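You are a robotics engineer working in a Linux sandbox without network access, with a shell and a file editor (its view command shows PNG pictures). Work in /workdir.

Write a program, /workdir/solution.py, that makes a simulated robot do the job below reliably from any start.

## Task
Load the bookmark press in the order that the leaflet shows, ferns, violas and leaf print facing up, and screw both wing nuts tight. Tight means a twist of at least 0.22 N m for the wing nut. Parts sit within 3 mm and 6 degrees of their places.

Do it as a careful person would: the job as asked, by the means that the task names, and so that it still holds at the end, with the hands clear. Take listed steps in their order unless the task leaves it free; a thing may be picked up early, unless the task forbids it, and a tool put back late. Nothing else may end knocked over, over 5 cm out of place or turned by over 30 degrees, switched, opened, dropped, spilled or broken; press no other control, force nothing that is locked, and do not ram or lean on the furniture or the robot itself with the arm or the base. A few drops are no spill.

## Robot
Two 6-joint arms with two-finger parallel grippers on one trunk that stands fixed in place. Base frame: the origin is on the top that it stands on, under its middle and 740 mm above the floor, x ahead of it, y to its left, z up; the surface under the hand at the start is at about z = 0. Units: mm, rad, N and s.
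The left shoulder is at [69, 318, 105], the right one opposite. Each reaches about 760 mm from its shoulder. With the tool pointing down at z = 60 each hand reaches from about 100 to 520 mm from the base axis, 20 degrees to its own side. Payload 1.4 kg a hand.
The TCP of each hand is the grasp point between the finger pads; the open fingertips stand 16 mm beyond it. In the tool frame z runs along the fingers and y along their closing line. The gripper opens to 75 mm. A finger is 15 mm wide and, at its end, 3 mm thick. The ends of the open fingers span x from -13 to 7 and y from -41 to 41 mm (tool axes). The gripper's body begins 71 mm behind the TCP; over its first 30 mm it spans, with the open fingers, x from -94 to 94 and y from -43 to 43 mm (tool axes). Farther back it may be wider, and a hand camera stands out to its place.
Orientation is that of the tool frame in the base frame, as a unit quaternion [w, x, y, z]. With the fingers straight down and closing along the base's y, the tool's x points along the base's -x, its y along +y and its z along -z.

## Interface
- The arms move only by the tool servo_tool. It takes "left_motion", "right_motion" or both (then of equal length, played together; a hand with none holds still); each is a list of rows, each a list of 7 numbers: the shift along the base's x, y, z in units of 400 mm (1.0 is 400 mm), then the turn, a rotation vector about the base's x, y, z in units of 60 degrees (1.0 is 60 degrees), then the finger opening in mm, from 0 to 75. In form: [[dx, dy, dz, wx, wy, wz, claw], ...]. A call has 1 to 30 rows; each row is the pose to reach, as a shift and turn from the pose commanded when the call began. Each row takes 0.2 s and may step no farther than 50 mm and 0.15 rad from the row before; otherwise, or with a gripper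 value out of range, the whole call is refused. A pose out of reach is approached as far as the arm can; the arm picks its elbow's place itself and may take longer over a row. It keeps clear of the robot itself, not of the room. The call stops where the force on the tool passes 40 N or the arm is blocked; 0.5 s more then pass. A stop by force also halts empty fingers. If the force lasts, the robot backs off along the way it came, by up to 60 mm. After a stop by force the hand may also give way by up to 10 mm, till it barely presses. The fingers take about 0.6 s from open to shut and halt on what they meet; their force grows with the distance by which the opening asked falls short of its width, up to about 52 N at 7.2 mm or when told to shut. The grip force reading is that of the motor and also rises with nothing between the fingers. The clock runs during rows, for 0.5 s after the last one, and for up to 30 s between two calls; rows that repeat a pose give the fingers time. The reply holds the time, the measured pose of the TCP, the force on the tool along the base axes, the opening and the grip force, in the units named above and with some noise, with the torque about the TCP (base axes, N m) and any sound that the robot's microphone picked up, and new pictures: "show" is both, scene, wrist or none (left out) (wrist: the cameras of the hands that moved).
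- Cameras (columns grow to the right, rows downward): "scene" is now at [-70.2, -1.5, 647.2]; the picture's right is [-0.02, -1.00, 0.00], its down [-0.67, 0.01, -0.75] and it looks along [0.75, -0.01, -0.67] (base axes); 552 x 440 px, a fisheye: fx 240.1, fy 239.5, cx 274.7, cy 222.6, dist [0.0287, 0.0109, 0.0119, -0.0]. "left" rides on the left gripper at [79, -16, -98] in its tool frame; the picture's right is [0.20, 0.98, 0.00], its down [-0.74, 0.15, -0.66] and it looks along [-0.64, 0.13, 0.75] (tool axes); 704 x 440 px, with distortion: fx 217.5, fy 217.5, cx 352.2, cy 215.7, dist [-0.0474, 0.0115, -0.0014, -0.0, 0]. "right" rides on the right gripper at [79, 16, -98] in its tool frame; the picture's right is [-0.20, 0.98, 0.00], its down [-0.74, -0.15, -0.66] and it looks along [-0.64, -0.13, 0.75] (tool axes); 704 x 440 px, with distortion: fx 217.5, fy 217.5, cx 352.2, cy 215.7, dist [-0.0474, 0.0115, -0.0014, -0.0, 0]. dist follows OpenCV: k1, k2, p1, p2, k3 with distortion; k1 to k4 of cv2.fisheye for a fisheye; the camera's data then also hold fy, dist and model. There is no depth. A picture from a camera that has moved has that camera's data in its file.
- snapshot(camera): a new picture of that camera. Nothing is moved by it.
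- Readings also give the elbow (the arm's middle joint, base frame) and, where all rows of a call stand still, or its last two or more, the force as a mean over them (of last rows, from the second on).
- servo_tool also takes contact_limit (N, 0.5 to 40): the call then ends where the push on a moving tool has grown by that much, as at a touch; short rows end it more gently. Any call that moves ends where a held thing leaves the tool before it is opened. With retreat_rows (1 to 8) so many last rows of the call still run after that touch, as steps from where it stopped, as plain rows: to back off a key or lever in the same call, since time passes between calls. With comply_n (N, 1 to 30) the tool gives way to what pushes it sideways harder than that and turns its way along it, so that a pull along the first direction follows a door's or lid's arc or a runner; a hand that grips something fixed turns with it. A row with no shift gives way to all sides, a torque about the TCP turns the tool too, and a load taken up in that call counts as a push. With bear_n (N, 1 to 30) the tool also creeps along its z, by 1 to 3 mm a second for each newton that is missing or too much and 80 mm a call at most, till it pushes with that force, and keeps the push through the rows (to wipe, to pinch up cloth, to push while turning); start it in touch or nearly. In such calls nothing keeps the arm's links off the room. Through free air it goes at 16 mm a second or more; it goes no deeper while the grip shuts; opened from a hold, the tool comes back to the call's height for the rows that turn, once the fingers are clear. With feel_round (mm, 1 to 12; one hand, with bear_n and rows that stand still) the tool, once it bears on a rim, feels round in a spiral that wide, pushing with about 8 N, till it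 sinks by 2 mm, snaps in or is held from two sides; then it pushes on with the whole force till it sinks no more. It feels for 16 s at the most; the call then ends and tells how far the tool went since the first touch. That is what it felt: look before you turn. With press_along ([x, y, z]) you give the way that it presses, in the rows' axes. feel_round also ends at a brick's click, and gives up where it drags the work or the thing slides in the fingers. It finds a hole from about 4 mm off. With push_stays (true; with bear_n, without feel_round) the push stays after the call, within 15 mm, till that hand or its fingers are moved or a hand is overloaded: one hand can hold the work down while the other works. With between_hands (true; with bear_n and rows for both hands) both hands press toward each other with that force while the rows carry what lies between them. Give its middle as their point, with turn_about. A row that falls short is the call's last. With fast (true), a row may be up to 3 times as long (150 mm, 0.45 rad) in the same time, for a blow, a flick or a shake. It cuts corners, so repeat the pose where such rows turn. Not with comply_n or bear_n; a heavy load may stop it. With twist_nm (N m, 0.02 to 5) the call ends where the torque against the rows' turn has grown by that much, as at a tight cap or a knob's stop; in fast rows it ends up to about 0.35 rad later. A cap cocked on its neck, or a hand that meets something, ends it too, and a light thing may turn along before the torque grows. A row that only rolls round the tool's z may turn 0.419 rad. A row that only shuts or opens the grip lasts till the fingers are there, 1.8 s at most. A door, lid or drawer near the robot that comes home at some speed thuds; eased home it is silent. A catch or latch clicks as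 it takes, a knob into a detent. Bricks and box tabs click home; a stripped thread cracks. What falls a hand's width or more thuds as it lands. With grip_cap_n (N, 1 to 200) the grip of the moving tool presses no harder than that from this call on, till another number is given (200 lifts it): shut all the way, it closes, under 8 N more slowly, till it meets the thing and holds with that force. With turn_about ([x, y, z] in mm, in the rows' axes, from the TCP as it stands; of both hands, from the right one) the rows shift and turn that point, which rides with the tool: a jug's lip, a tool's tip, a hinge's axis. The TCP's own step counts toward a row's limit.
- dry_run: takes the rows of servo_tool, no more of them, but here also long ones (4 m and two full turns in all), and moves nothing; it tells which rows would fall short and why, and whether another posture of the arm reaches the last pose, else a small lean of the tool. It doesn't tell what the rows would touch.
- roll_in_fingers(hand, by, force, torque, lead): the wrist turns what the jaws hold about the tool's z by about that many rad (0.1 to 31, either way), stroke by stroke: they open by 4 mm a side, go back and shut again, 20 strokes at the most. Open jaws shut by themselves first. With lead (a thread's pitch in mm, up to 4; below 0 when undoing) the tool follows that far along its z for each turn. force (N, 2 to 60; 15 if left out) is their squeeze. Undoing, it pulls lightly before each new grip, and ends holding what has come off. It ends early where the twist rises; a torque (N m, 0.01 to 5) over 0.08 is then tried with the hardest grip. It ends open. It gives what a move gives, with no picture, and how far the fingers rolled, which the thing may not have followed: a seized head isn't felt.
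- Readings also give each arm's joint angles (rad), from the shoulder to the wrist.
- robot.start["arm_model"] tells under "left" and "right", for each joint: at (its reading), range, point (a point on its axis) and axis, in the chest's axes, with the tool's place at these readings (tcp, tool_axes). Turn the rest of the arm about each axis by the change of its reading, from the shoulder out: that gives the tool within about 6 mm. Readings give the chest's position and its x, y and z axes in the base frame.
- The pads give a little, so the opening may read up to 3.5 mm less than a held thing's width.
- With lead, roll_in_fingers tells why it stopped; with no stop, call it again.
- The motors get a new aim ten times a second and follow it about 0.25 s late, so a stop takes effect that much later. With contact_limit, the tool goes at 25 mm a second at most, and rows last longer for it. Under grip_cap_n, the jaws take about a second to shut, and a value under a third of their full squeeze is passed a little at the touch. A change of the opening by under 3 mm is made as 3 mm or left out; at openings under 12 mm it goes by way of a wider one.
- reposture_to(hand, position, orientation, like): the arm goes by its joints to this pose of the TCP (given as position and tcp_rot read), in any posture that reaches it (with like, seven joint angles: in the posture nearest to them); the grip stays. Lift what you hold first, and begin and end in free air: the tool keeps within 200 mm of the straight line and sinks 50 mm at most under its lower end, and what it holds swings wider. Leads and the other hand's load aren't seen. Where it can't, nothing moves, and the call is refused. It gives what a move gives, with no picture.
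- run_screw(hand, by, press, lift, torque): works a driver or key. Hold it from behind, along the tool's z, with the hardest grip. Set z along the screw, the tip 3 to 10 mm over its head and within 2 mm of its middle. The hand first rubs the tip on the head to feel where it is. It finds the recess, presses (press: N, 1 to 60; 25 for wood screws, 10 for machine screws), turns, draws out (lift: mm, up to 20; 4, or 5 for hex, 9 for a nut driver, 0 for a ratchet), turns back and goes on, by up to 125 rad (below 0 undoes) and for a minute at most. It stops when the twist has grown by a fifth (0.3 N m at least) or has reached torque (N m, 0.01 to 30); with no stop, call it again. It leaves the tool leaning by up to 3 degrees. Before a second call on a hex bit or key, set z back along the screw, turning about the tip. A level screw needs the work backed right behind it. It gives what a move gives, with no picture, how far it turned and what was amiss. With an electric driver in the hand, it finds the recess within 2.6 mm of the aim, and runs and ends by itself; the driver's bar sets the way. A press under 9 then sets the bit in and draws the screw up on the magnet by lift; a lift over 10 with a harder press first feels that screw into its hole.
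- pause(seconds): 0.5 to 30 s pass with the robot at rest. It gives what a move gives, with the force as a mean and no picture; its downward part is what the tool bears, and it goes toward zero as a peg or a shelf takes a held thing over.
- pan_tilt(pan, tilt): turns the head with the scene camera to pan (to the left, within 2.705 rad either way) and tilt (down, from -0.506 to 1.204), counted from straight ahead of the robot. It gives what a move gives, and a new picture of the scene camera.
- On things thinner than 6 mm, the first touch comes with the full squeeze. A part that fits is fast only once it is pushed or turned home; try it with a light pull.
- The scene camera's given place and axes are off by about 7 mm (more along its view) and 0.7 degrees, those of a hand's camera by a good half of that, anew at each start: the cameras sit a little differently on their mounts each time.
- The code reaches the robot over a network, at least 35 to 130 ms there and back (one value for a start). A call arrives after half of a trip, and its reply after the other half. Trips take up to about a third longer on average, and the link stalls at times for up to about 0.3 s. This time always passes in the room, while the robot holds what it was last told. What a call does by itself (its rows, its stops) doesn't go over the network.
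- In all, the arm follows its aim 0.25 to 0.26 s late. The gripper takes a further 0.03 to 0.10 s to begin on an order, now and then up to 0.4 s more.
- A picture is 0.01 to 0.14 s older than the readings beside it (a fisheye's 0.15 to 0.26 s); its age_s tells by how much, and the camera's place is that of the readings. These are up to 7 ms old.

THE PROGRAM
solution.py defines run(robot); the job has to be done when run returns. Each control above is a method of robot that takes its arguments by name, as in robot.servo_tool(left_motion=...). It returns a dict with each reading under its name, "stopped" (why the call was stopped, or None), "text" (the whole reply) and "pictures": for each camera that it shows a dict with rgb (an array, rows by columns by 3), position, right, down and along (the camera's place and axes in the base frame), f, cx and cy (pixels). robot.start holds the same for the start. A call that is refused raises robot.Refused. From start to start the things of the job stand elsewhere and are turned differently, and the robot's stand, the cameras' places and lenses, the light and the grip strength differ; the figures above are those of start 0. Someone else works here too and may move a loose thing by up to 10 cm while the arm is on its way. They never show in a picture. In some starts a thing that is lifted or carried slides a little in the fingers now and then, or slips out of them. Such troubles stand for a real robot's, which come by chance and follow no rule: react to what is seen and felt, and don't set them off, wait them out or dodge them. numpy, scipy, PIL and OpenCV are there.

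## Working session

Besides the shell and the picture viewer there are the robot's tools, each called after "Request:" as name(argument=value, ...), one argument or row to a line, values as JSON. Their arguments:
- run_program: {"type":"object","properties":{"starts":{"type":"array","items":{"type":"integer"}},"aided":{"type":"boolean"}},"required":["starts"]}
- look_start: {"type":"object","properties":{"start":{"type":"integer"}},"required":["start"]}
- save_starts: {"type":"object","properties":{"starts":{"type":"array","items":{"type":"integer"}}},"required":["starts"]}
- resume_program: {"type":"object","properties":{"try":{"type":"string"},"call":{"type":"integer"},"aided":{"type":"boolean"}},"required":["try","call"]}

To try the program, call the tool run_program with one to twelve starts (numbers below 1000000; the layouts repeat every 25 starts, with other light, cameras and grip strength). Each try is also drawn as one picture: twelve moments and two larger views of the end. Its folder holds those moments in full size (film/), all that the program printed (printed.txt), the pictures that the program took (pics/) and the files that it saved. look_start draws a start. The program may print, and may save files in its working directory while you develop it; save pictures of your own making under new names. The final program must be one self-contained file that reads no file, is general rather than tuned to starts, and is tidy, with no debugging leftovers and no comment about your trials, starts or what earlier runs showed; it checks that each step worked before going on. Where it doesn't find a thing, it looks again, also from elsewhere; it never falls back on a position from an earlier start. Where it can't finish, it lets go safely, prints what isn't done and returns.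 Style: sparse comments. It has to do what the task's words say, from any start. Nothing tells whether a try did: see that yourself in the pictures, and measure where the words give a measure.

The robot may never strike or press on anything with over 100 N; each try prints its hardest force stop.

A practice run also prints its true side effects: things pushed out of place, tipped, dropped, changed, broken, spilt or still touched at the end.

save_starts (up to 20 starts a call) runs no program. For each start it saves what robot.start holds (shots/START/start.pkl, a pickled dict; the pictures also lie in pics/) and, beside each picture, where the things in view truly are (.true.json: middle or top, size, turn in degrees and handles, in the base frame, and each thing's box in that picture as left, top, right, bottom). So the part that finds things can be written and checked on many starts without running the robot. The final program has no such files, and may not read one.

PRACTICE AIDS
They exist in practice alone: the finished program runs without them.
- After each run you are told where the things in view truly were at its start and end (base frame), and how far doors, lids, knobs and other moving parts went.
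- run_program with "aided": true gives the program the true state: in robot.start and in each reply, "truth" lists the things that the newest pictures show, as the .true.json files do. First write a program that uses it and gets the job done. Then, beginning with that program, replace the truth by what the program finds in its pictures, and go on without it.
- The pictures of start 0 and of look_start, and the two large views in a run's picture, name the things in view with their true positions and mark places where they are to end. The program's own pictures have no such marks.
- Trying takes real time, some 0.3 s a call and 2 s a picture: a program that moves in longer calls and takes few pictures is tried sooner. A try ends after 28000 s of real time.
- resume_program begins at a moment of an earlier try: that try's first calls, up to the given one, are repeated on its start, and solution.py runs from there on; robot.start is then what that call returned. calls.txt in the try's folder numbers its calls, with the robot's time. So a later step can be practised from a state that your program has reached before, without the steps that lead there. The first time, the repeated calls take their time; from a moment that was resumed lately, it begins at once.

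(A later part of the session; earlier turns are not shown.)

View /workdir/maps.png

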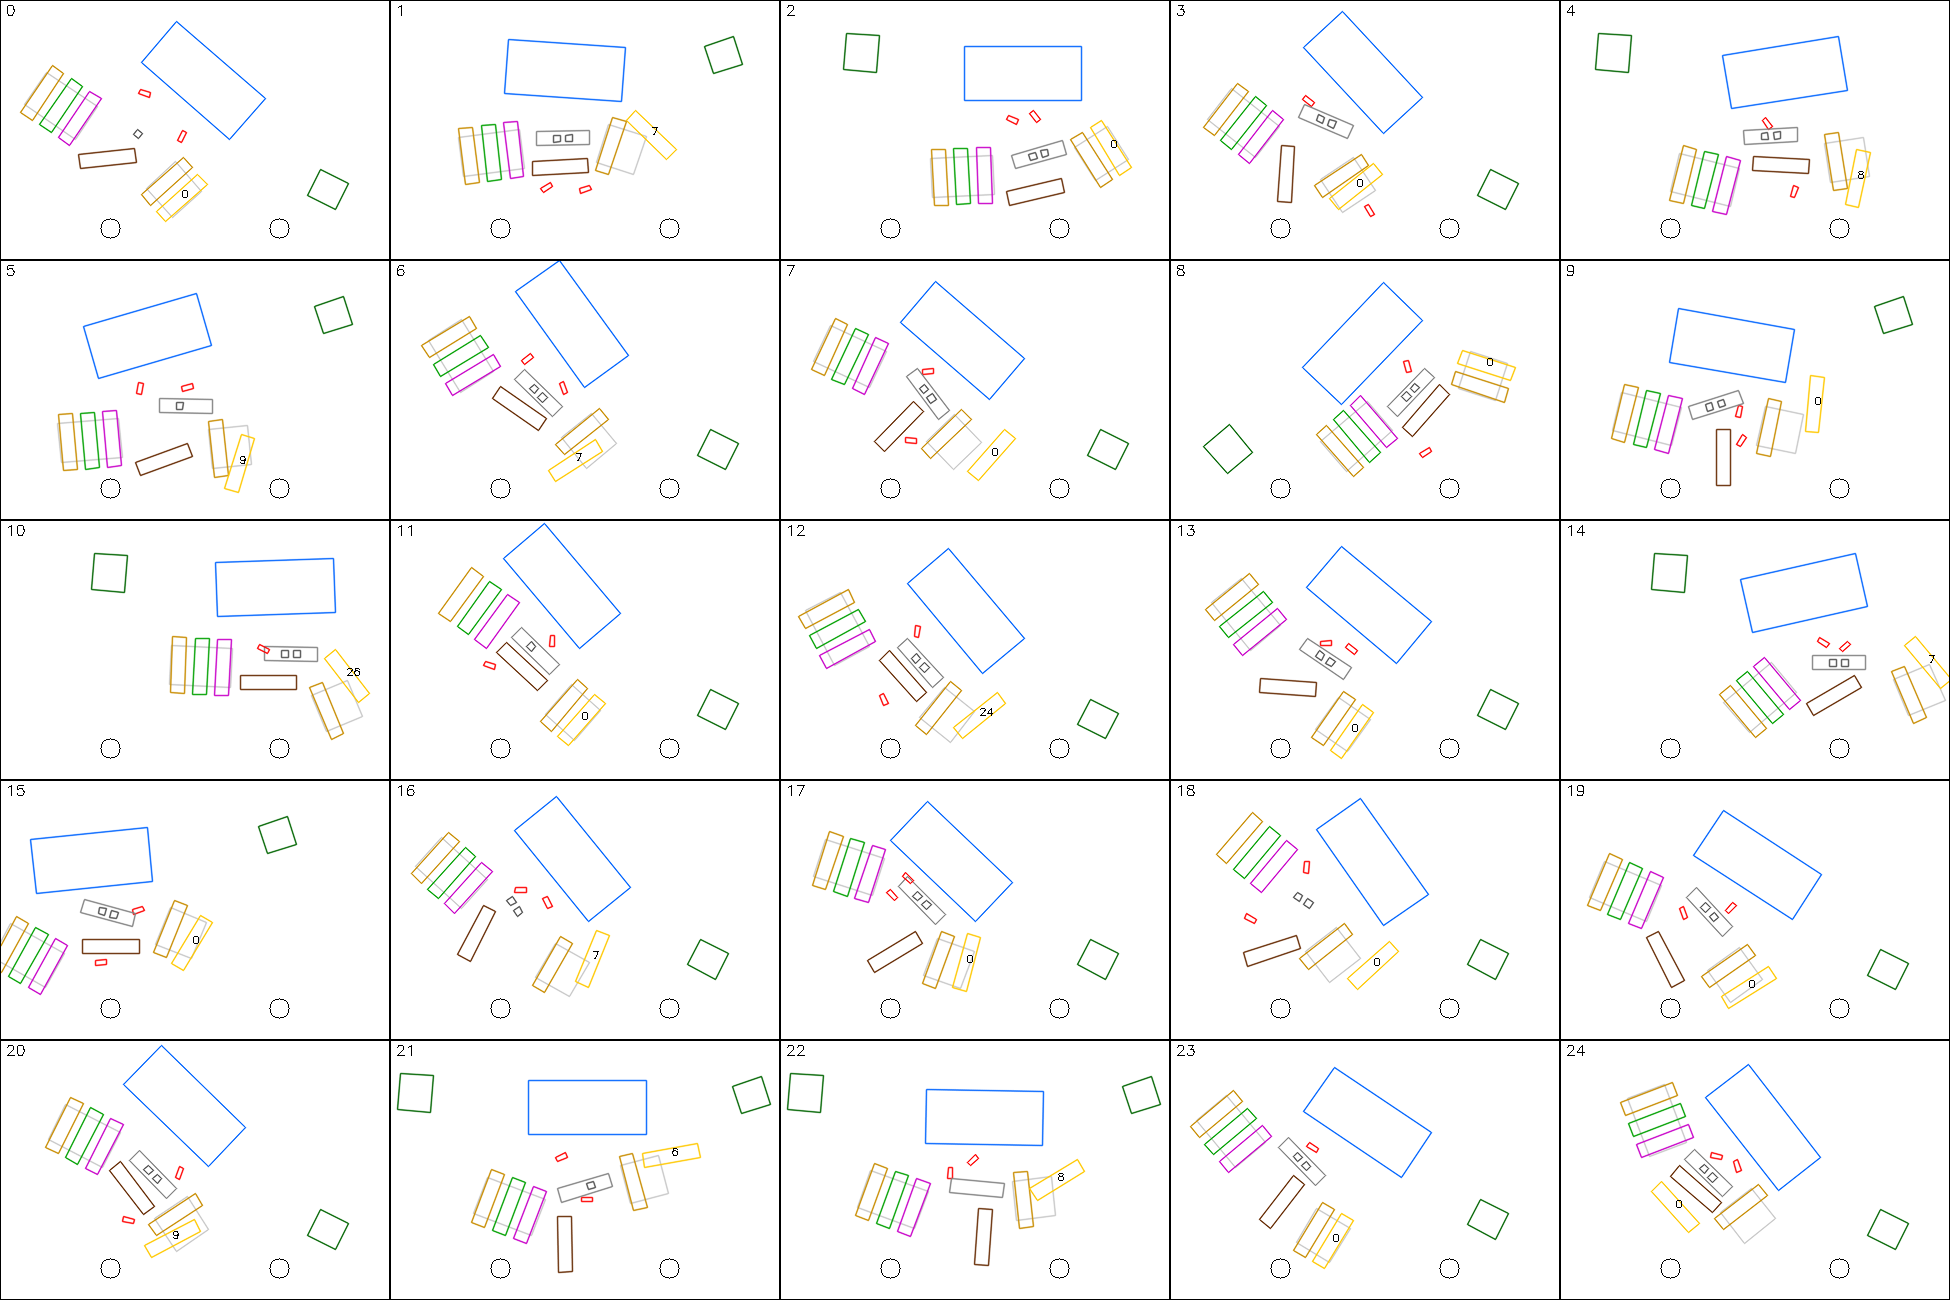

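```bash
cd /workdir; mkdir -p dev; cat > solution.py <<'E'
import numpy as np, pickle, cv2
from scipy.spatial.transform import Rotation as Rot
def R_of(q): return Rot.from_quat([q[1],q[2],q[3],q[0]]).as_matrix()
def Rz(a): return Rot.from_euler('z',a,degrees=True).as_matrix()
def Ry(a): return Rot.from_euler('y',a,degrees=True).as_matrix()
DOWN=np.diag([-1.,1,-1])
def run(robot):
    st=robot.start
    cmd={h:[np.array(st[h+'_position']),R_of(st[h+'_tcp_rot'])] for h in('left','right')}
    log=[]
    def go(h,p,R,g=75,show='wrist'):
        p0,R0=cmd[h]; d=np.array(p)-p0; w=Rot.from_matrix(R@R0.T).as_rotvec()
        n=int(max(np.linalg.norm(d)/35,np.linalg.norm(w)/.12))+1
        rows=[list(d*(i/n)/400)+list(w*(i/n)/(np.pi/3))+[g] for i in range(1,n+1)]
        rows+= [rows[-1]]*2
        r=robot.servo_tool(**{h+'_motion':rows},show=show)
        cmd[h]=[np.array(p,float),R]
        print(p,r['text']); log.append(r)
        return r
    print([k for k in dir(robot) if not k.startswith('_')])
    print(st.get('truth'))
    go('left',[350,200,250],DOWN)
    go('left',[400,80,200],Ry(-35)@DOWN)
    go('left',[480,80,200],Ry(-35)@DOWN)
    go('left',[480,170,200],Ry(-35)@DOWN)
    go('left',[330,90,200],Ry(20)@DOWN)
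    go('left',[260,90,100],Ry(20)@DOWN)
    go('left',[350,80,80],Ry(20)@DOWN)
    go('left',[330,330,120],Ry(20)@DOWN)
    go('left',[205,136,120],DOWN)
    go('left',[205,136,40],DOWN)
    go('left',[205,300,150],DOWN)
    go('right',[330,-170,120],Ry(20)@DOWN)
    go('right',[330,-300,200],DOWN)
    r=robot.pan_tilt(pan=0.1,tilt=0.8); log.append(r); print(r['text'])
    pickle.dump(log,open('log.pkl','wb'))
E
```

```text
(no output)
```

Request:
run_program(
  starts=[1],
  aided=true,
)

```text
start 1: the program ran to its end; ended at 25 s after 14 calls; force stops 1, the hardest at 48 N; side effects: none; picture: runs/004_start1/film.png
truly, at the start (base frame, mm): bookmark press base middle [277.0, 88.0, 29.0], turned -87.0 degrees; fern blotter middle [329.0, 334.0, 18.0], turned 7.0 degrees; corrugated spacer middle [353.0, -92.0, 18.0], turned -18.0 degrees; viola blotter middle [340.0, 255.0, 18.0], turned 7.0 degrees; corrugated spacer middle [319.0, 413.0, 18.0], turned 7.0 degrees; press top board middle [394.0, -236.0, 9.0], turned -134.0 degrees; wide washer middle [380.0, 101.0, 19.0], turned -89.0 degrees; wide washer middle [381.0, 57.0, 19.0], turned -89.0 degrees; wing nut middle [205.0, 136.0, 9.0], turned -60.0 degrees; wing nut middle [199.0, -1.0, 9.0], turned -70.0 degrees; blotter rest middle [329.0, 334.0, 8.0], turned -83.0 degrees; press board rest middle [341.0, -130.0, 8.0], turned -108.0 degrees; wing nut board middle [381.0, 79.0, 10.0], turned -89.0 degrees; leaflet middle [624.0, 72.0, 133.0], turned -94.0 degrees; yard pilea middle [677.0, -495.0, 98.0], turned -162.0 degrees
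truly, at the end (base frame, mm): bookmark press base middle [276.0, 81.0, 29.0], turned -87.0 degrees; fern blotter middle [293.0, 499.0, 18.0], turned 41.0 degrees; corrugated spacer middle [353.0, -92.0, 18.0], turned -18.0 degrees; viola blotter middle [343.0, 442.0, 18.0], turned 44.0 degrees; corrugated spacer middle [239.0, 558.0, 18.0], turned 41.0 degrees; press top board middle [394.0, -236.0, 9.0], turned -134.0 degrees; wide washer middle [415.0, 230.0, 19.0], turned -100.0 degrees; wide washer middle [407.0, 187.0, 19.0], turned -100.0 degrees; wing nut middle [205.0, 136.0, 9.0], turned -60.0 degrees; wing nut middle [199.0, -1.0, 9.0], turned -70.0 degrees; blotter rest middle [291.0, 502.0, 8.0], turned -47.0 degrees; wing nut board middle [412.0, 209.0, 10.0], turned -101.0 degrees; press board rest middle [341.0, -130.0, 8.0], turned -108.0 degrees; yard pilea middle [677.0, -495.0, 98.0], turned -162.0 degrees
t angles: [-0.377, -0.211, 0.0, 1.997, 1.138, 1.489, -0.38]
left_elbow: [27.0, 286.9, 363.0]
right_position: [369.3, -246.6, 120.3]
right_tcp_rot: [-0.078, 0.0, 0.997, 0.002]
right_ft_force: [2.1, 0.1, 1.4]
right_wrist_torque: [-0.01, 0.01, 0.04]
right_finger_gap: 74.9
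right_grasp_force: 0.1
right_joint angles: [0.138, 0.478, 0.0, 1.286, 1.529, 1.546, 0.136]
right_elbow: [200.0, -279.9, 339.1]
right hand out of reach, approached as far as the arm can: row 3 (row 3: joint 4 at its end (1 is at the shoulder); short by 28.0 mm and 0.07 rad)
right joints allow a turn about the tool's z of: [1.92, -2.269]
chest position: [0.0, 0.1, 105.0]
chest axes: [[1.0, 0.0, 0.0], [0.0, 1.0, 0.0], [0.0, 0.0, 1.0]]
head pan, tilt: [0.466, 1.201]
stops so far: 1, the hardest at 48 N
[330, -300, 200] time: 23.9
left_position: [272.4, 386.4, 125.5]
left_tcp_rot: [0.117, 0.007, 0.993, 0.003]
left_ft_force: [-0.7, -0.1, -0.5]
left_mean force: [-0.6, -0.35, -0.48]
left_wrist_torque: [0.02, -0.01, 0.06]
left_finger_gap: 74.9
left_grasp_force: 0.0
left_joint angles: [-0.375, -0.211, 0.0, 1.997, 1.138, 1.489, -0.379]
left_elbow: [27.0, 286.9, 363.0]
right_position: [368.2, -376.5, 197.4]
right_tcp_rot: [0.087, 0.0, 0.996, -0.001]
right_ft_force: [-0.9, -0.2, -0.6]
right_mean force: [-0.42, -0.23, -1.1]
right_wrist_torque: [-0.02, -0.02, 0.02]
right_finger_gap: 74.9
right_grasp_force: 0.1
right_joint angles: [-0.232, 0.227, 0.0, 1.264, 1.48, 1.532, -0.229]
right_elbow: [137.0, -317.9, 361.8]
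right joints allow a turn about the tool's z of: [2.443, -1.92]
chest position: [0.0, 0.1, 105.0]
chest axes: [[1.0, 0.0, 0.0], [0.0, 1.0, 0.0], [0.0, 0.0, 1.0]]
head pan, tilt: [0.466, 1.201]
stops so far: 1, the hardest at 48 N
time: 25.3
left_position: [272.4, 386.4, 125.5]
left_tcp_rot: [0.117, 0.007, 0.993, 0.003]
left_ft_force: [-0.7, -0.5, -0.7]
left_wrist_torque: [0.03, 0.01, 0.01]
left_finger_gap: 74.9
left_grasp_force: 0.1
left_joint angles: [-0.375, -0.211, 0.0, 1.997, 1.138, 1.489, -0.379]
left_elbow: [27.0, 286.9, 363.0]
right_position: [368.2, -376.5, 197.4]
right_tcp_rot: [0.087, 0.0, 0.996, -0.001]
right_ft_force: [1.0, 0.2, -0.7]
right_wrist_torque: [-0.01, -0.01, 0.0]
right_finger_gap: 74.9
right_grasp_force: 0.1
right_joint angles: [-0.232, 0.227, 0.0, 1.264, 1.48, 1.532, -0.229]
right_elbow: [137.0, -317.9, 361.8]
chest position: [0.0, 0.1, 105.0]
chest axes: [[1.0, 0.0, 0.0], [0.0, 1.0, 0.0], [0.0, 0.0, 1.0]]
head pan, tilt: [0.099, 0.801]
stops so far: 1, the hardest at 48 N
```

```bash
cd /workdir; ls -R runs/004_start1 | head -60; cat runs/004_start1/calls.txt | cut -c1-200; grep -v -E "chest|head pan|elbow|wrist_torque|grasp_force|finger_gap" runs/004_start1/printed.txt | cut -c1-250 | grep -v "^right_" | head -120
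```

```text
runs/004_start1:
calls.txt
film
film.png
log.pkl
pics
printed.txt
solution.py

runs/004_start1/film:
00_0s.png
01_7s.png
02_7s.png
03_12s.png
04_12s.png
05_17s.png
06_17s.png
07_24s.png
08_24s.png
09_25s.png
10_25s.png
11_25s.png

runs/004_start1/pics:
000_left.json
000_left.png
000_right.json
000_right.png
000_scene.json
000_scene.png
001_left.json
001_left.png
002_left.json
002_left.png
003_left.json
003_left.png
004_left.json
004_left.png
006_left.json
006_left.png
007_left.json
007_left.png
008_left.json
008_left.png
010_left.json
010_left.png
011_left.json
011_left.png
013_left.json
013_left.png
014_left.json
014_left.png
015_right.json
015_right.png
016_right.json
016_right.png
018_scene.json
018_scene.png
1 1.0 s servo_tool
2 3.2 s servo_tool
3 4.9 s servo_tool
4 6.5 s servo_tool
5 8.6 s servo_tool
6 10.4 s servo_tool
7 12.0 s servo_tool
8 14.6 s servo_tool
9 17.1 s servo_tool
10 18.4 s servo_tool
11 20.7 s servo_tool
12 21.9 s servo_tool
13 23.9 s servo_tool
14 25.3 s pan_tilt
['Refused', 'start']
[{'name': 'bookmark press base', 'centre': [277.0, 88.0, 29.0], 'size': [200.0, 50.0, 58.0], 'yaw': -87.0, 'tilt': 0, 'foot_top_z': [0.0, 58.0]}, {'name': 'fern blotter', 'centre': [329.0, 334.0, 18.0], 'size': [200.0, 50.0, 4.0], 'yaw': 7.0, 'tilt':
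[350, 200, 250] time: 1.0
left_position: [381.6, 266.7, 154.1]
left_tcp_rot: [-0.008, 0.001, 1.0, -0.001]
left_ft_force: [1.0, 0.5, -1.0]
left_joint angles: [0.091, 0.4, 0.0, 1.23, 1.527, 1.567, 0.089]
left hand out of reach, approached as far as the arm can: row 2 (row 2: joint 4 at its end (1 is at the shoulder); short by 13.0 mm and 0.0 rad)
left joints allow a turn about the tool's z of: [2.269, -1.92]
[400, 80, 200] time: 3.2
left_position: [430.9, 145.3, 106.1]
left_tcp_rot: [0.292, 0.0, 0.957, 0.0]
left_ft_force: [1.4, -0.3, 0.7]
left_mean force: [1.74, -0.74, 0.65]
left_joint angles: [0.457, 0.161, 0.0, 1.784, 0.653, 1.82, 0.387]
left joints allow a turn about the tool's z of: [2.443, -1.571]
[480, 80, 200] time: 4.9
left_position: [510.5, 144.6, 107.8]
left_tcp_rot: [0.297, -0.002, 0.955, 0.0]
left_ft_force: [-2.8, 0.5, 0.1]
left_mean force: [-2.46, 0.59, -0.87]
left_joint angles: [0.377, 0.429, 0.0, 1.431, 0.71, 1.784, 0.318]
left joints allow a turn about the tool's z of: [2.443, -1.745]
[480, 170, 200] time: 6.5
left_position: [510.3, 235.2, 105.3]
left_tcp_rot: [0.292, -0.002, 0.957, 0.003]
left_ft_force: [1.5, -0.4, -0.5]
left_mean force: [1.1, -0.34, 0.28]
left_joint angles: [0.164, 0.339, 0.0, 1.569, 0.649, 1.669, 0.138]
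left joints allow a turn about the tool's z of: [2.269, -1.92]
[330, 90, 200] time: 8.6
left_position: [396.5, 176.1, 105.8]
left_tcp_rot: [-0.059, 0.002, 0.998, -0.002]
left_ft_force: [-1.7, 0.3, 0.0]
left_joint angles: [0.3, 0.63, 0.0, 1.098, 1.527, 1.534, 0.293]
left hand out of reach, approached as far as the arm can: row 7 (row 7: joint 4 at its end (1 is at the shoulder); short by 19.0 mm and 0.122 rad)
left joints allow a turn about the tool's z of: [2.443, -1.745]
[260, 90, 100] time: 10.4
left_position: [336.1, 175.3, 17.8]
left_tcp_rot: [-0.041, 0.0, 0.999, -0.008]
left_ft_force: [2.8, 1.7, 10.2]
left_mean force: [3.52, 1.68, 8.43]
left_joint angles: [0.351, 0.414, 0.0, 1.775, 1.026, 1.527, 0.349]
left joints allow a turn about the tool's z of: [2.443, -1.745]
[350, 80, 80] time: 12.0
left_position: [361.2, 173.8, 19.0]
left_tcp_rot: [-0.171, 0.02, 0.985, 0.011]
left_ft_force: [-7.9, 1.8, 9.0]
left_mean force: [-7.9, 1.69, 8.51]
left_joint angles: [0.321, 0.756, 0.0, 1.321, 1.4, 1.492, 0.267]
left joints allow a turn about the tool's z of: [2.443, -1.745]
[330, 330, 120] time: 14.6
left_position: [396.4, 413.2, 26.9]
left_tcp_rot: [-0.058, -0.001, 0.998, -0.005]
left_ft_force: [-2.2, -1.4, -1.1]
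left_mean force: [-2.66, -0.98, 0.05]
left_joint angles: [-0.281, 0.641, 0.0, 1.395, 1.218, 1.592, -0.278]
left joints allow a turn about the tool's z of: [1.745, -2.443]
[205, 136, 120] time: 17.1
left_position: [272.1, 222.3, 25.6]
left_tcp_rot: [0.113, 0.0, 0.994, 0.002]
left_ft_force: [1.2, 0.0, 0.3]
left_mean force: [2.05, -0.12, 1.1]
left_joint angles: [0.346, -0.141, 0.0, 2.346, 0.724, 1.651, 0.337]
left joints allow a turn about the tool's z of: [2.618, -1.745]
[205, 136, 40] time: 18.4
left_position: [268.7, 224.5, 18.8]
left_tcp_rot: [0.11, 0.009, 0.994, 0.002]
left_ft_force: [-1.3, 2.1, 3.3]
left_joint angles: [0.344, -0.14, 0.0, 2.372, 0.703, 1.648, 0.316]
left joints allow a turn about the tool's z of: [2.618, -1.745]
stops so far: 1, the hardest at 48 N
stopped in row 3 (left hand): the force on the tool passed its limit at 48 N (the readings are from after the stop); the commanded pose is now the measured one
[205, 300, 150] time: 20.7
left_position: [272.4, 386.4, 125.5]
left_tcp_rot: [0.117, 0.007, 0.993, 0.003]
left_ft_force: [-0.4, 0.2, -0.4]
left_mean force: [-1.38, -0.49, -1.34]
left_joint angles: [-0.377, -0.211, 0.0, 1.997, 1.138, 1.489, -0.38]
left joints allow a turn about the tool's z of: [1.745, -2.618]
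stops so far: 1, the hardest at 48 N
[330, -170, 120] time: 21.9
left_position: [272.4, 386.4, 125.5]
left_tcp_rot: [0.117, 0.007, 0.993, 0.003]
left_ft_force: [-0.9, -1.4, -1.1]
left_joint angles: [-0.377, -0.211, 0.0, 1.997, 1.138, 1.489, -0.38]
right hand out of reach, approached as far as the arm can: row 3 (row 3: joint 4 at its end (1 is at the shoulder); short by 28.0 mm and 0.07 rad)
right joints allow a turn about the tool's z of: [1.92, -2.269]
stops so far: 1, the hardest at 48 N
[330, -300, 200] time: 23.9
left_position: [272.4, 386.4, 125.5]
left_tcp_rot: [0.117, 0.007, 0.993, 0.003]
left_ft_force: [-0.7, -0.1, -0.5]
left_mean force: [-0.6, -0.35, -0.48]
left_joint angles: [-0.375, -0.211, 0.0, 1.997, 1.138, 1.489, -0.379]
right joints allow a turn about the tool's z of: [2.443, -1.92]
stops so far: 1, the hardest at 48 N
time: 25.3
left_position: [272.4, 386.4, 125.5]
left_tcp_rot: [0.117, 0.007, 0.993, 0.003]
left_ft_force: [-0.7, -0.5, -0.7]
left_joint angles: [-0.375, -0.211, 0.0, 1.997, 1.138, 1.489, -0.379]
stops so far: 1, the hardest at 48 N
```

View /workdir/runs/004_start1/film.png

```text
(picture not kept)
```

```bash
cd /workdir; python3 -c "
import cv2
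im=cv2.imread('runs/004_start1/pics/003_left.png');im=cv2.rotate(im,cv2.ROTATE_180);cv2.imwrite('a.png',cv2.resize(im,None,fx=2,fy=2,interpolation=cv2.INTER_CUBIC))
im=cv2.imread('runs/004_start1/pics/018_scene.png')[150:400,130:430];cv2.imwrite('b.png',cv2.resize(im,None,fx=4,fy=4,interpolation=cv2.INTER_CUBIC))
"
```

```text
(no output)
```

View /workdir/a.png

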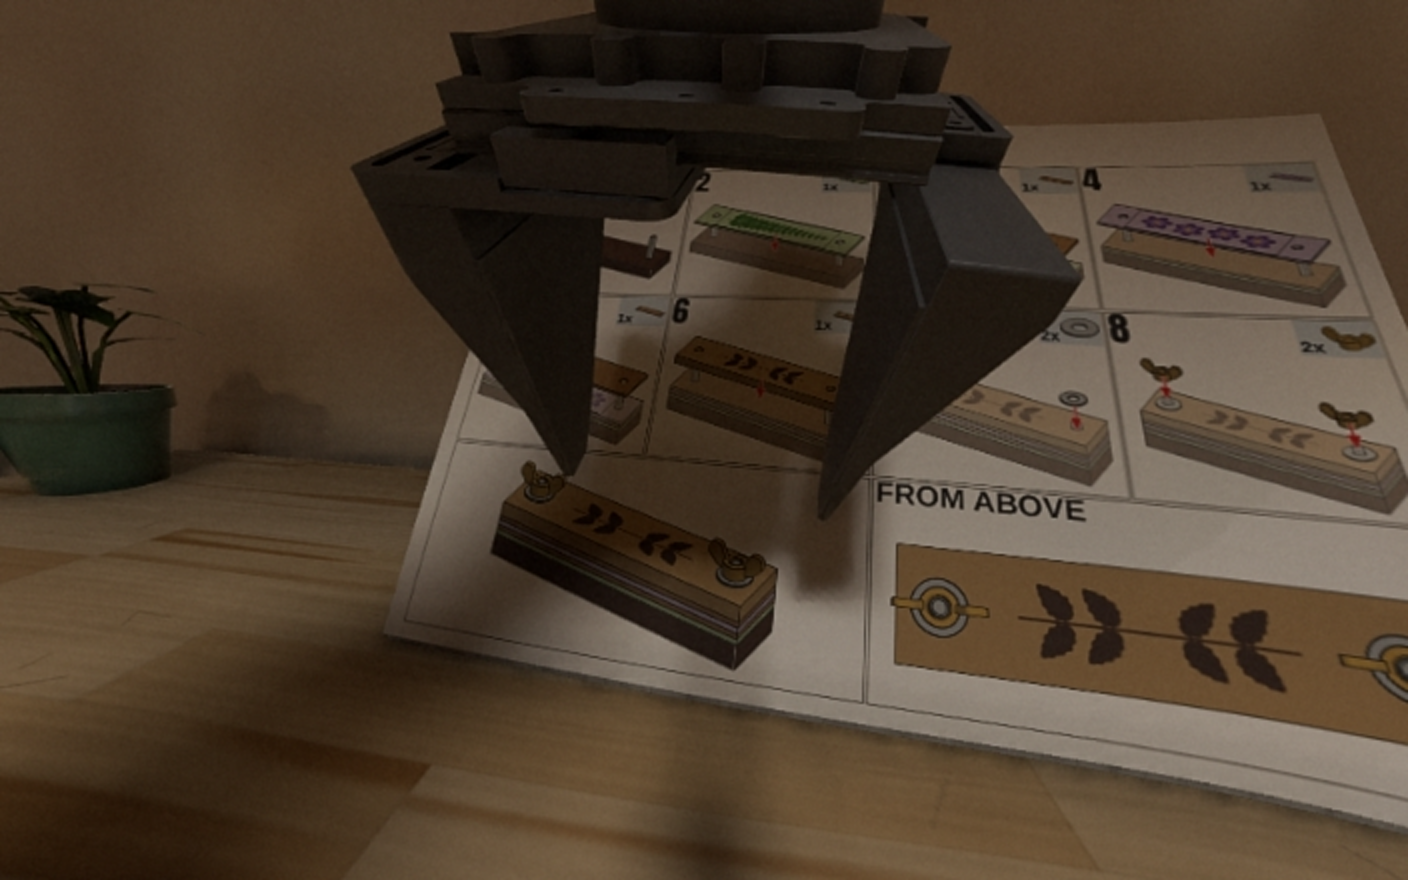

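View /workdir/b.png

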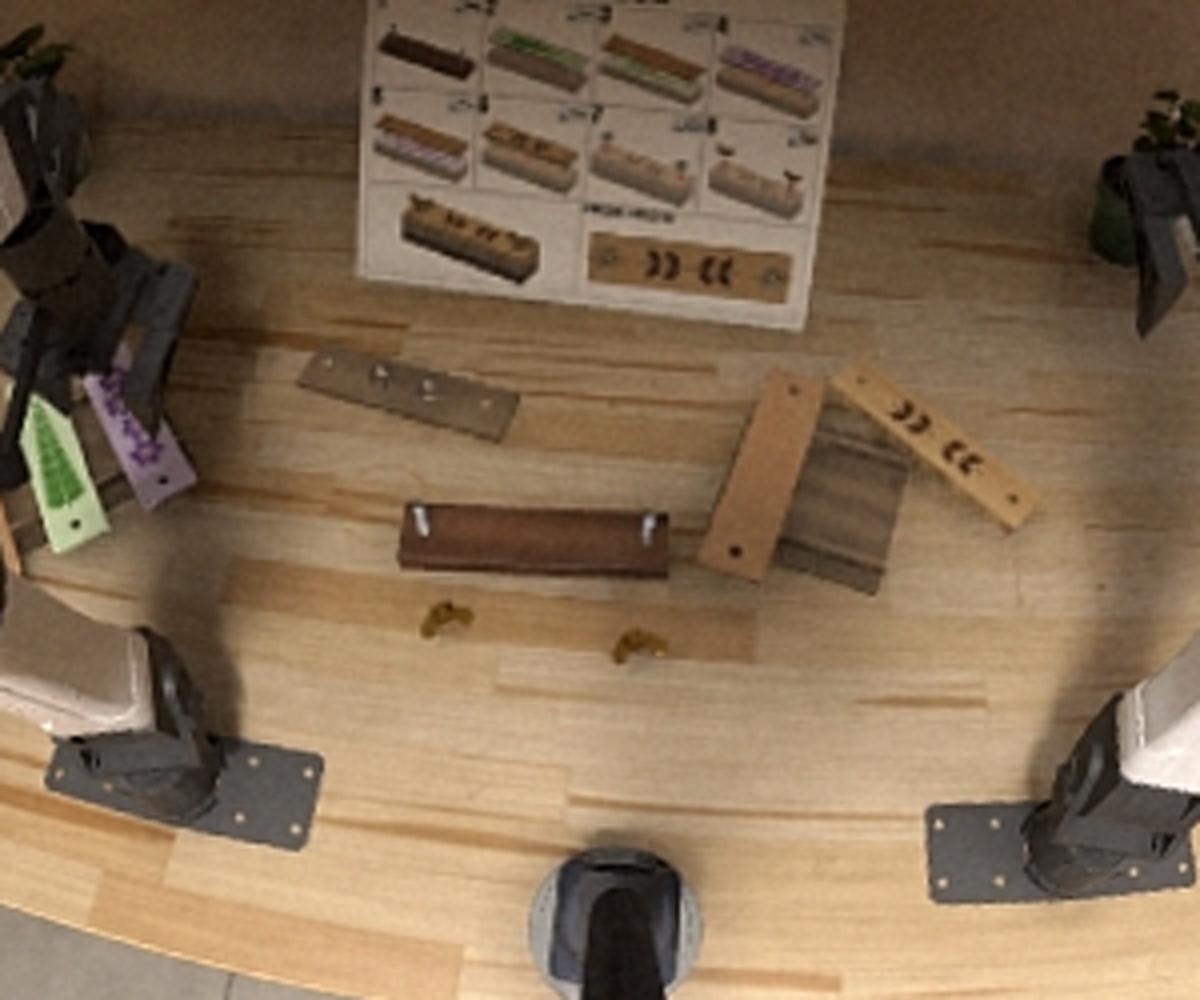

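```bash
cd /workdir; cat > dev/leaf.py <<'E'
import json,pickle,numpy as np,cv2
ims=[]
for s in range(28):
    d=pickle.load(open(f'shots/{s}/start.pkl','rb'))
    th=[t for t in json.load(open(f'shots/{s}/pics/000_scene.true.json'))['things'] if t['name']=='leaflet']
    im=d['pictures']['scene']['rgb'][...,::-1]
    if th and 'box' in th[0]:
        l,t,r,b=th[0]['box']; c=im[max(t,0):b,max(l,0):r].astype(np.float32)
        c=np.clip(c/np.percentile(c,97,axis=(0,1))*235,0,255).astype(np.uint8)
        c=cv2.resize(c,(280,260),interpolation=cv2.INTER_CUBIC)
    else: c=np.zeros((260,280,3),np.uint8)
    cv2.putText(c,str(s),(3,15),0,.6,(0,0,255),2);ims.append(c)
cv2.imwrite('a.png',np.vstack([np.hstack(ims[i*7:i*7+7]) for i in range(4)]))
ims=[pickle.load(open(f'shots/{s}/start.pkl','rb'))['pictures']['scene']['rgb'][...,::-1] for s in range(12)]
cv2.imwrite('b.png',np.vstack([np.hstack(ims[i*4:i*4+4]) for i in range(3)]))
E
python3 dev/leaf.py
```

```text
(no output)
```

View /workdir/a.png

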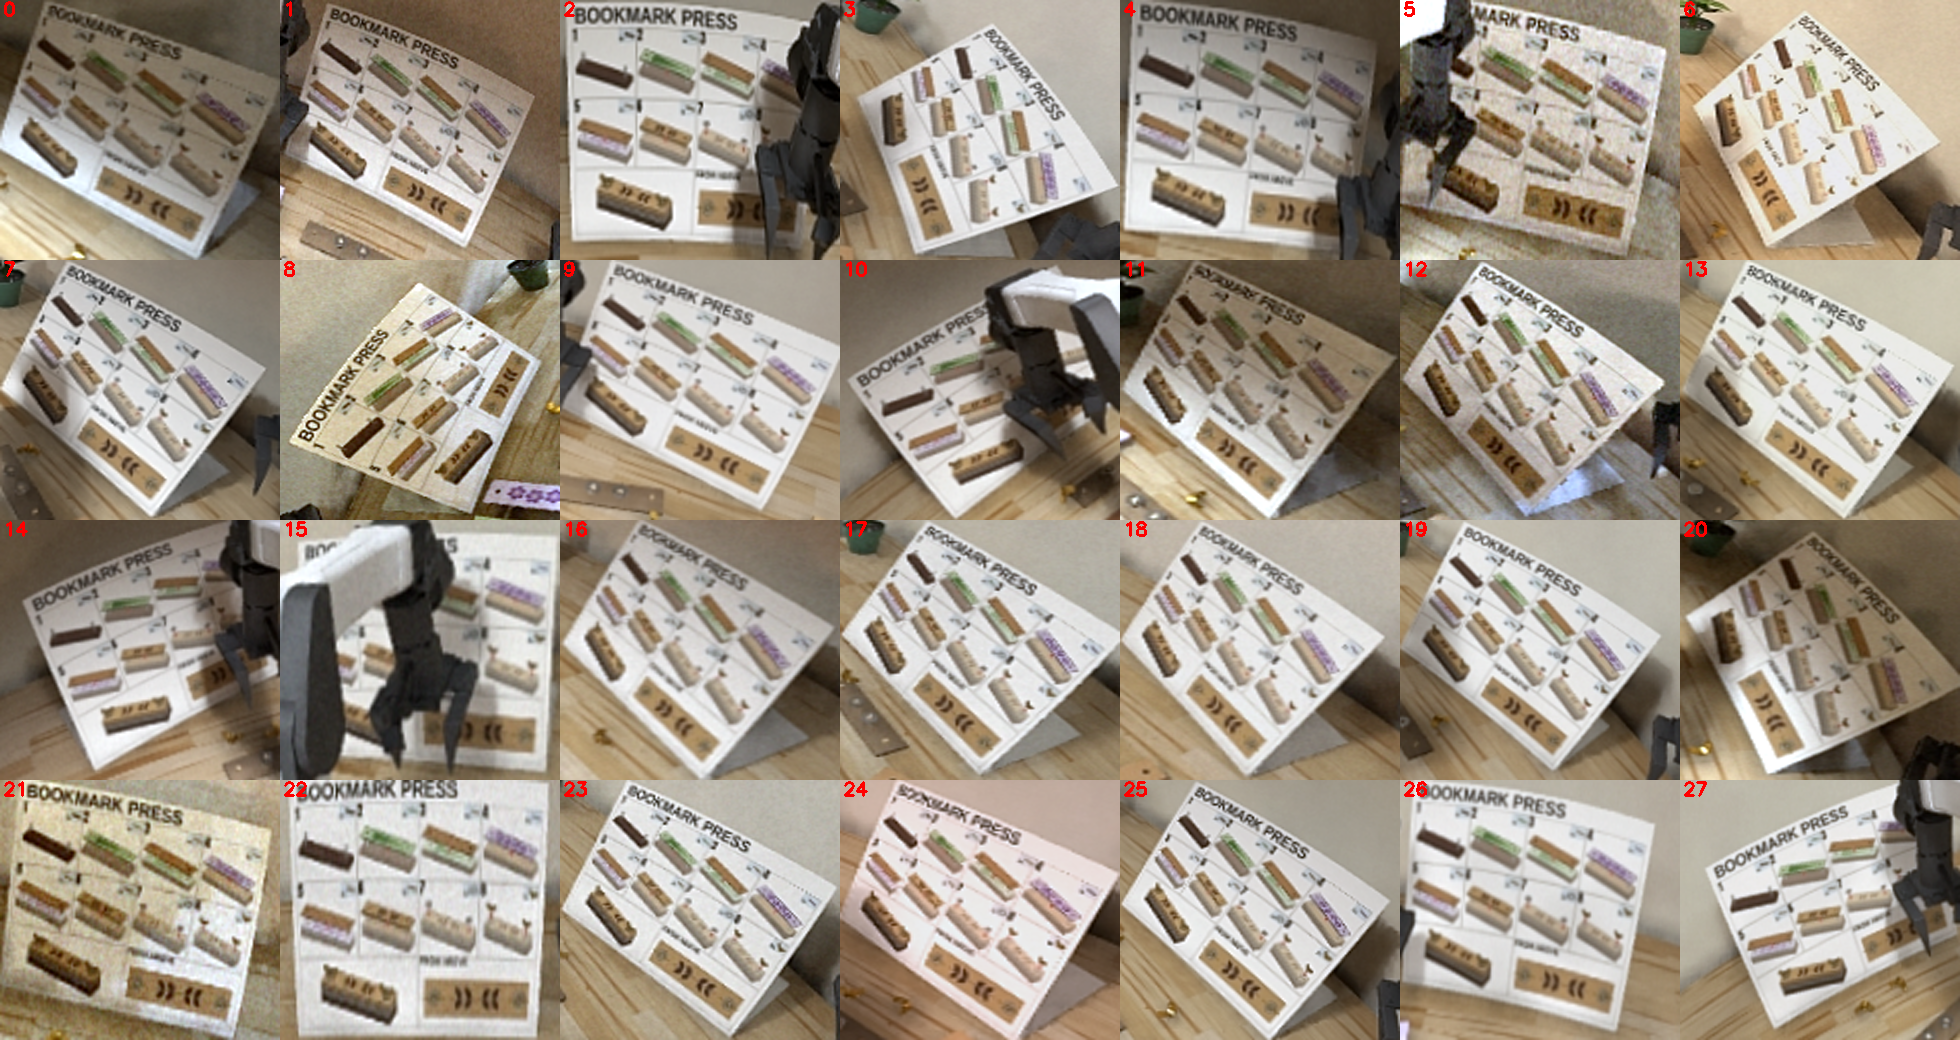

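View /workdir/b.png

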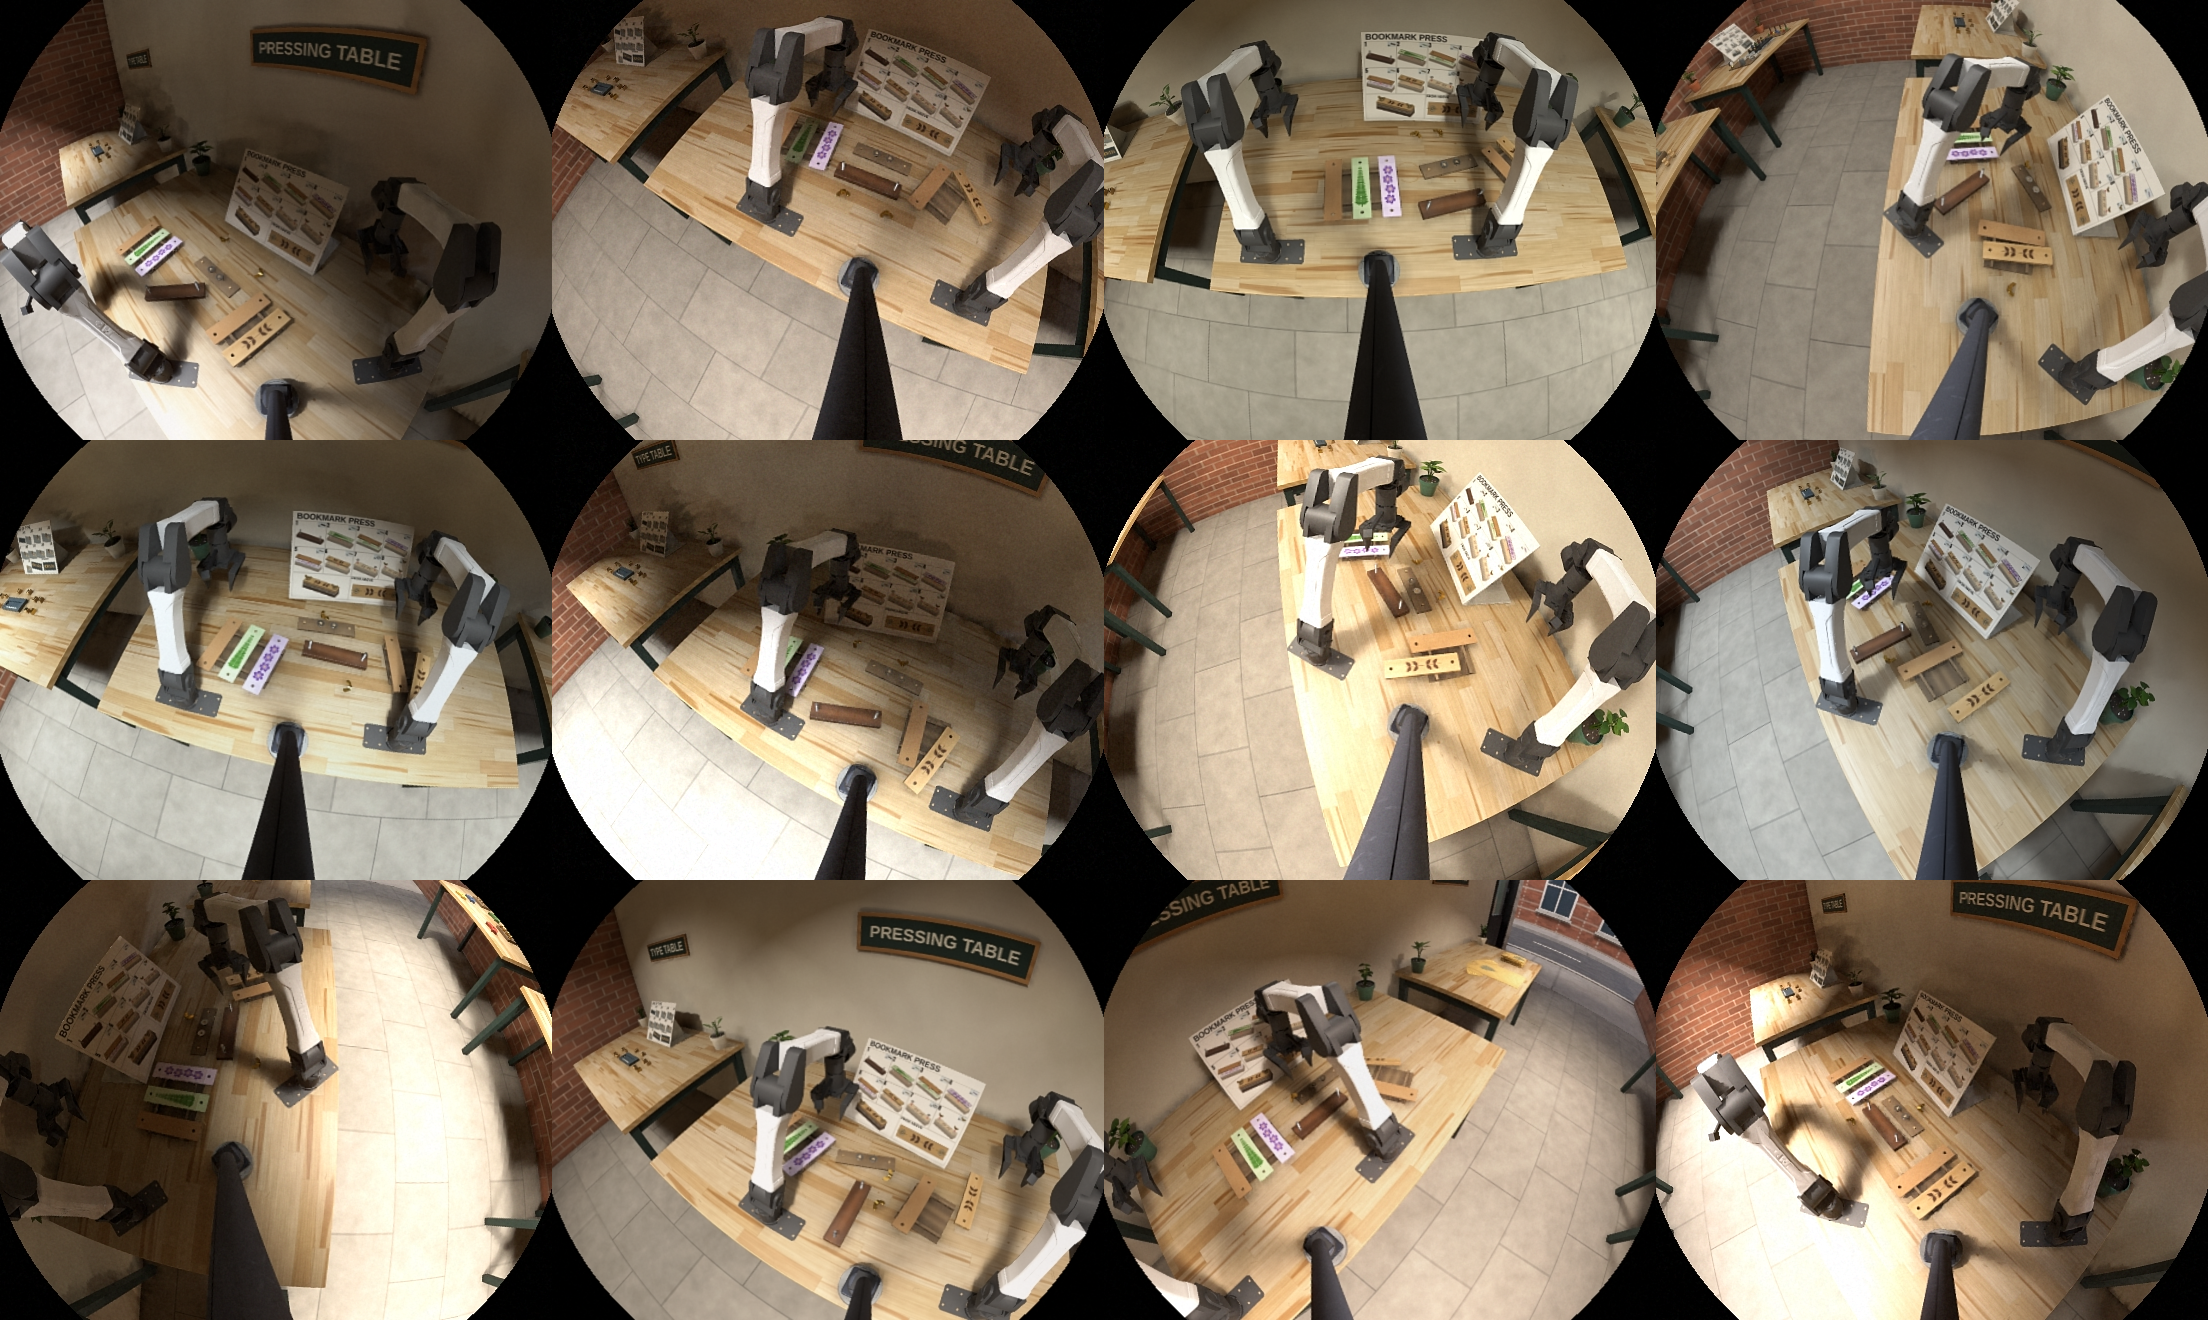

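```bash
cd /workdir; cat > dev/kin0.py <<'E'
import pickle,numpy as np
np.set_printoptions(precision=2,suppress=True,linewidth=170)
for s in (0,1,2,8,11):
    d=pickle.load(open(f'shots/{s}/start.pkl','rb'))
    for h in('left','right'):
        m=d['arm_model'][h];P=np.array(m['point']);A=np.array(m['axis']);q=np.array(m['at']);T=np.array(m['tool_axes']);tcp=np.array(m['tcp'])
        t=np.linalg.lstsq(np.c_[A[5],-A[6]],P[6]-P[5],rcond=None)[0];W=P[5]+t[0]*A[5]
        rad=np.cross(A[1],[0,0,1]); az=np.arctan2(rad[1],rad[0])
        ang=lambda v:np.arctan2(v@rad,v[2])
        u=P[3]-P[1];f=P[4]-P[3];w=W-P[4]
        print(s,h,P[0],'az',round(az-q[0]*A[0][2],4),'off',round((P[1]-P[0])@rad,2),'lat',round((W-P[0])@A[1],2),'L',np.array([np.linalg.norm(x) for x in(u,f,w)]),T@(W-tcp),
          'a %.4f %.4f %.4f'%(ang(u)-q[1],ang(f)-q[1]-q[3],(ang(w)-q[1]-q[3]-q[4]+np.pi)%(2*np.pi)-np.pi),'q5 %.4f'%(np.arccos(T[2]@A[1])-q[5]), 'q6 %.4f'%(np.arctan2(A[5]@T[1],-A[5]@T[0]*(1 if h=='left' else -1))),q[6], d['chest position'])
    for c in('left','right'):
        p=d['pictures'][c]
        from scipy.spatial.transform import Rotation as Rot
        q=d[c+'_tcp_rot'];R=Rot.from_quat([*q[1:],q[0]]).as_matrix()
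        print('   cam',c,R.T@(p['position']-d[c+'_position']),R.T@p['along']*100,p['f'],p['fy'],p['cx'],p['cy'],p['dist']*100)
E
python3 dev/kin0.py
```

```text
0 left [ 60.  300.  -40.9] az 0.0 off 19.99 lat 0.01 L [264.06 252.26  73.91] [ -43.95   -0.   -166.33] a -0.0001 -0.2397 0.0004 q5 -0.0206 q6 1.0796 -1.07966 [-0.1, -0.1, 105.1]
0 right [  60.  -300.   -40.9] az -0.0001 off 20.0 lat -0.02 L [264.05 252.24  74.05] [ -44.01   -0.08 -166.24] a -0.0001 -0.2401 -0.0006 q5 0.0001 q6 -0.0103 0.0103 [-0.1, -0.1, 105.1]
   cam left [ 79.03 -15.88 -99.03] [-64.38  13.44  75.34] 217.5 217.5 352.2 215.7 [-4.74  1.15 -0.14 -0.    0.  ]
   cam right [ 80.06  15.99 -98.35] [-64.27 -13.16  75.48] 217.5 217.5 352.2 215.7 [-4.74  1.15 -0.14 -0.    0.  ]
1 left [ 60.  300.  -40.9] az -0.0 off 20.0 lat -0.03 L [264.01 252.27  74.02] [ -44.     -0.04 -166.27] a -0.0000 -0.2403 0.0003 q5 -0.0000 q6 -0.0084 0.00838 [0.0, 0.1, 105.0]
1 right [  60.  -300.   -40.9] az -0.0001 off 20.0 lat -0.03 L [263.99 252.28  73.98] [ -44.05   -0.07 -166.29] a 0.0001 -0.2402 0.0000 q5 -0.0000 q6 -0.0108 0.01082 [0.0, 0.1, 105.0]
   cam left [ 78.83 -15.84 -98.88] [-64.28  13.47  75.41] 217.5 217.5 352.2 215.7 [-4.74  1.15 -0.14 -0.    0.  ]
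   cam right [ 80.21  15.73 -98.46] [-64.3  -13.09  75.47] 217.5 217.5 352.2 215.7 [-4.74  1.15 -0.14 -0.    0.  ]
2 left [ 60.  300.  -40.9] az 0.0 off 20.0 lat -0.02 L [264.06 252.21  73.99] [ -43.92    0.   -166.29] a -0.0000 -0.2400 0.0005 q5 0.0080 q6 -0.0067 0.00681 [-0.2, -0.1, 105.1]
2 right [  60.  -300.   -40.9] az -0.0 off 20.0 lat -0.0 L [263.99 252.27  74.  ] [ -43.95    0.02 -166.33] a -0.0001 -0.2401 -0.0002 q5 0.0000 q6 0.0017 -0.00157 [-0.2, -0.1, 105.1]
   cam left [ 79.01 -15.9  -99.01] [-64.39  13.27  75.34] 217.5 217.5 352.2 215.7 [-4.74  1.15 -0.14 -0.    0.  ]
   cam right [ 80.48  15.83 -98.47] [-64.34 -13.4   75.37] 217.5 217.5 352.2 215.7 [-4.74  1.15 -0.14 -0.    0.  ]
8 left [ 60.  300.  -40.9] az -0.0001 off 20.0 lat -0.01 L [264.04 252.21  74.05] [ -44.02   -0.06 -166.28] a 0.0001 -0.2405 -0.0003 q5 0.0091 q6 -0.0090 0.0089 [0.0, 0.1, 105.0]
8 right [  60.  -300.   -40.9] az 0.0001 off 20.0 lat -0.06 L [263.99 252.23  73.95] [ -43.94   -0.06 -166.3 ] a 0.0000 -0.2403 0.0004 q5 0.0000 q6 0.0111 -0.011 [0.0, 0.1, 105.0]
   cam left [ 79.13 -15.74 -98.89] [-64.11  13.52  75.54] 217.5 217.5 352.2 215.7 [-4.74  1.15 -0.14 -0.    0.  ]
   cam right [ 80.2   15.97 -98.53] [-64.09 -13.4   75.59] 217.5 217.5 352.2 215.7 [-4.74  1.15 -0.14 -0.    0.  ]
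11 left [ 60.  300.  -40.9] az -0.0 off 20.0 lat -0.02 L [264.02 252.24  74.09] [ -43.99   -0.06 -166.26] a -0.0001 -0.2403 0.0000 q5 -0.0268 q6 1.0808 -1.08071 [0.1, -0.1, 105.1]
11 right [  60.  -300.   -40.9] az -0.0001 off 20.02 lat 0.05 L [264.   252.23  73.94] [ -44.01    0.06 -166.41] a 0.0001 -0.2403 0.0007 q5 -0.0000 q6 -0.2089 0.20892 [0.1, -0.1, 105.1]
   cam left [ 78.38 -15.46 -97.84] [-64.43  13.17  75.34] 217.5 217.5 352.2 215.7 [-4.74  1.15 -0.14 -0.    0.  ]
   cam right [ 80.42  15.44 -98.43] [-64.35 -13.26  75.39] 217.5 217.5 352.2 215.7 [-4.74  1.15 -0.14 -0.    0.  ]
```

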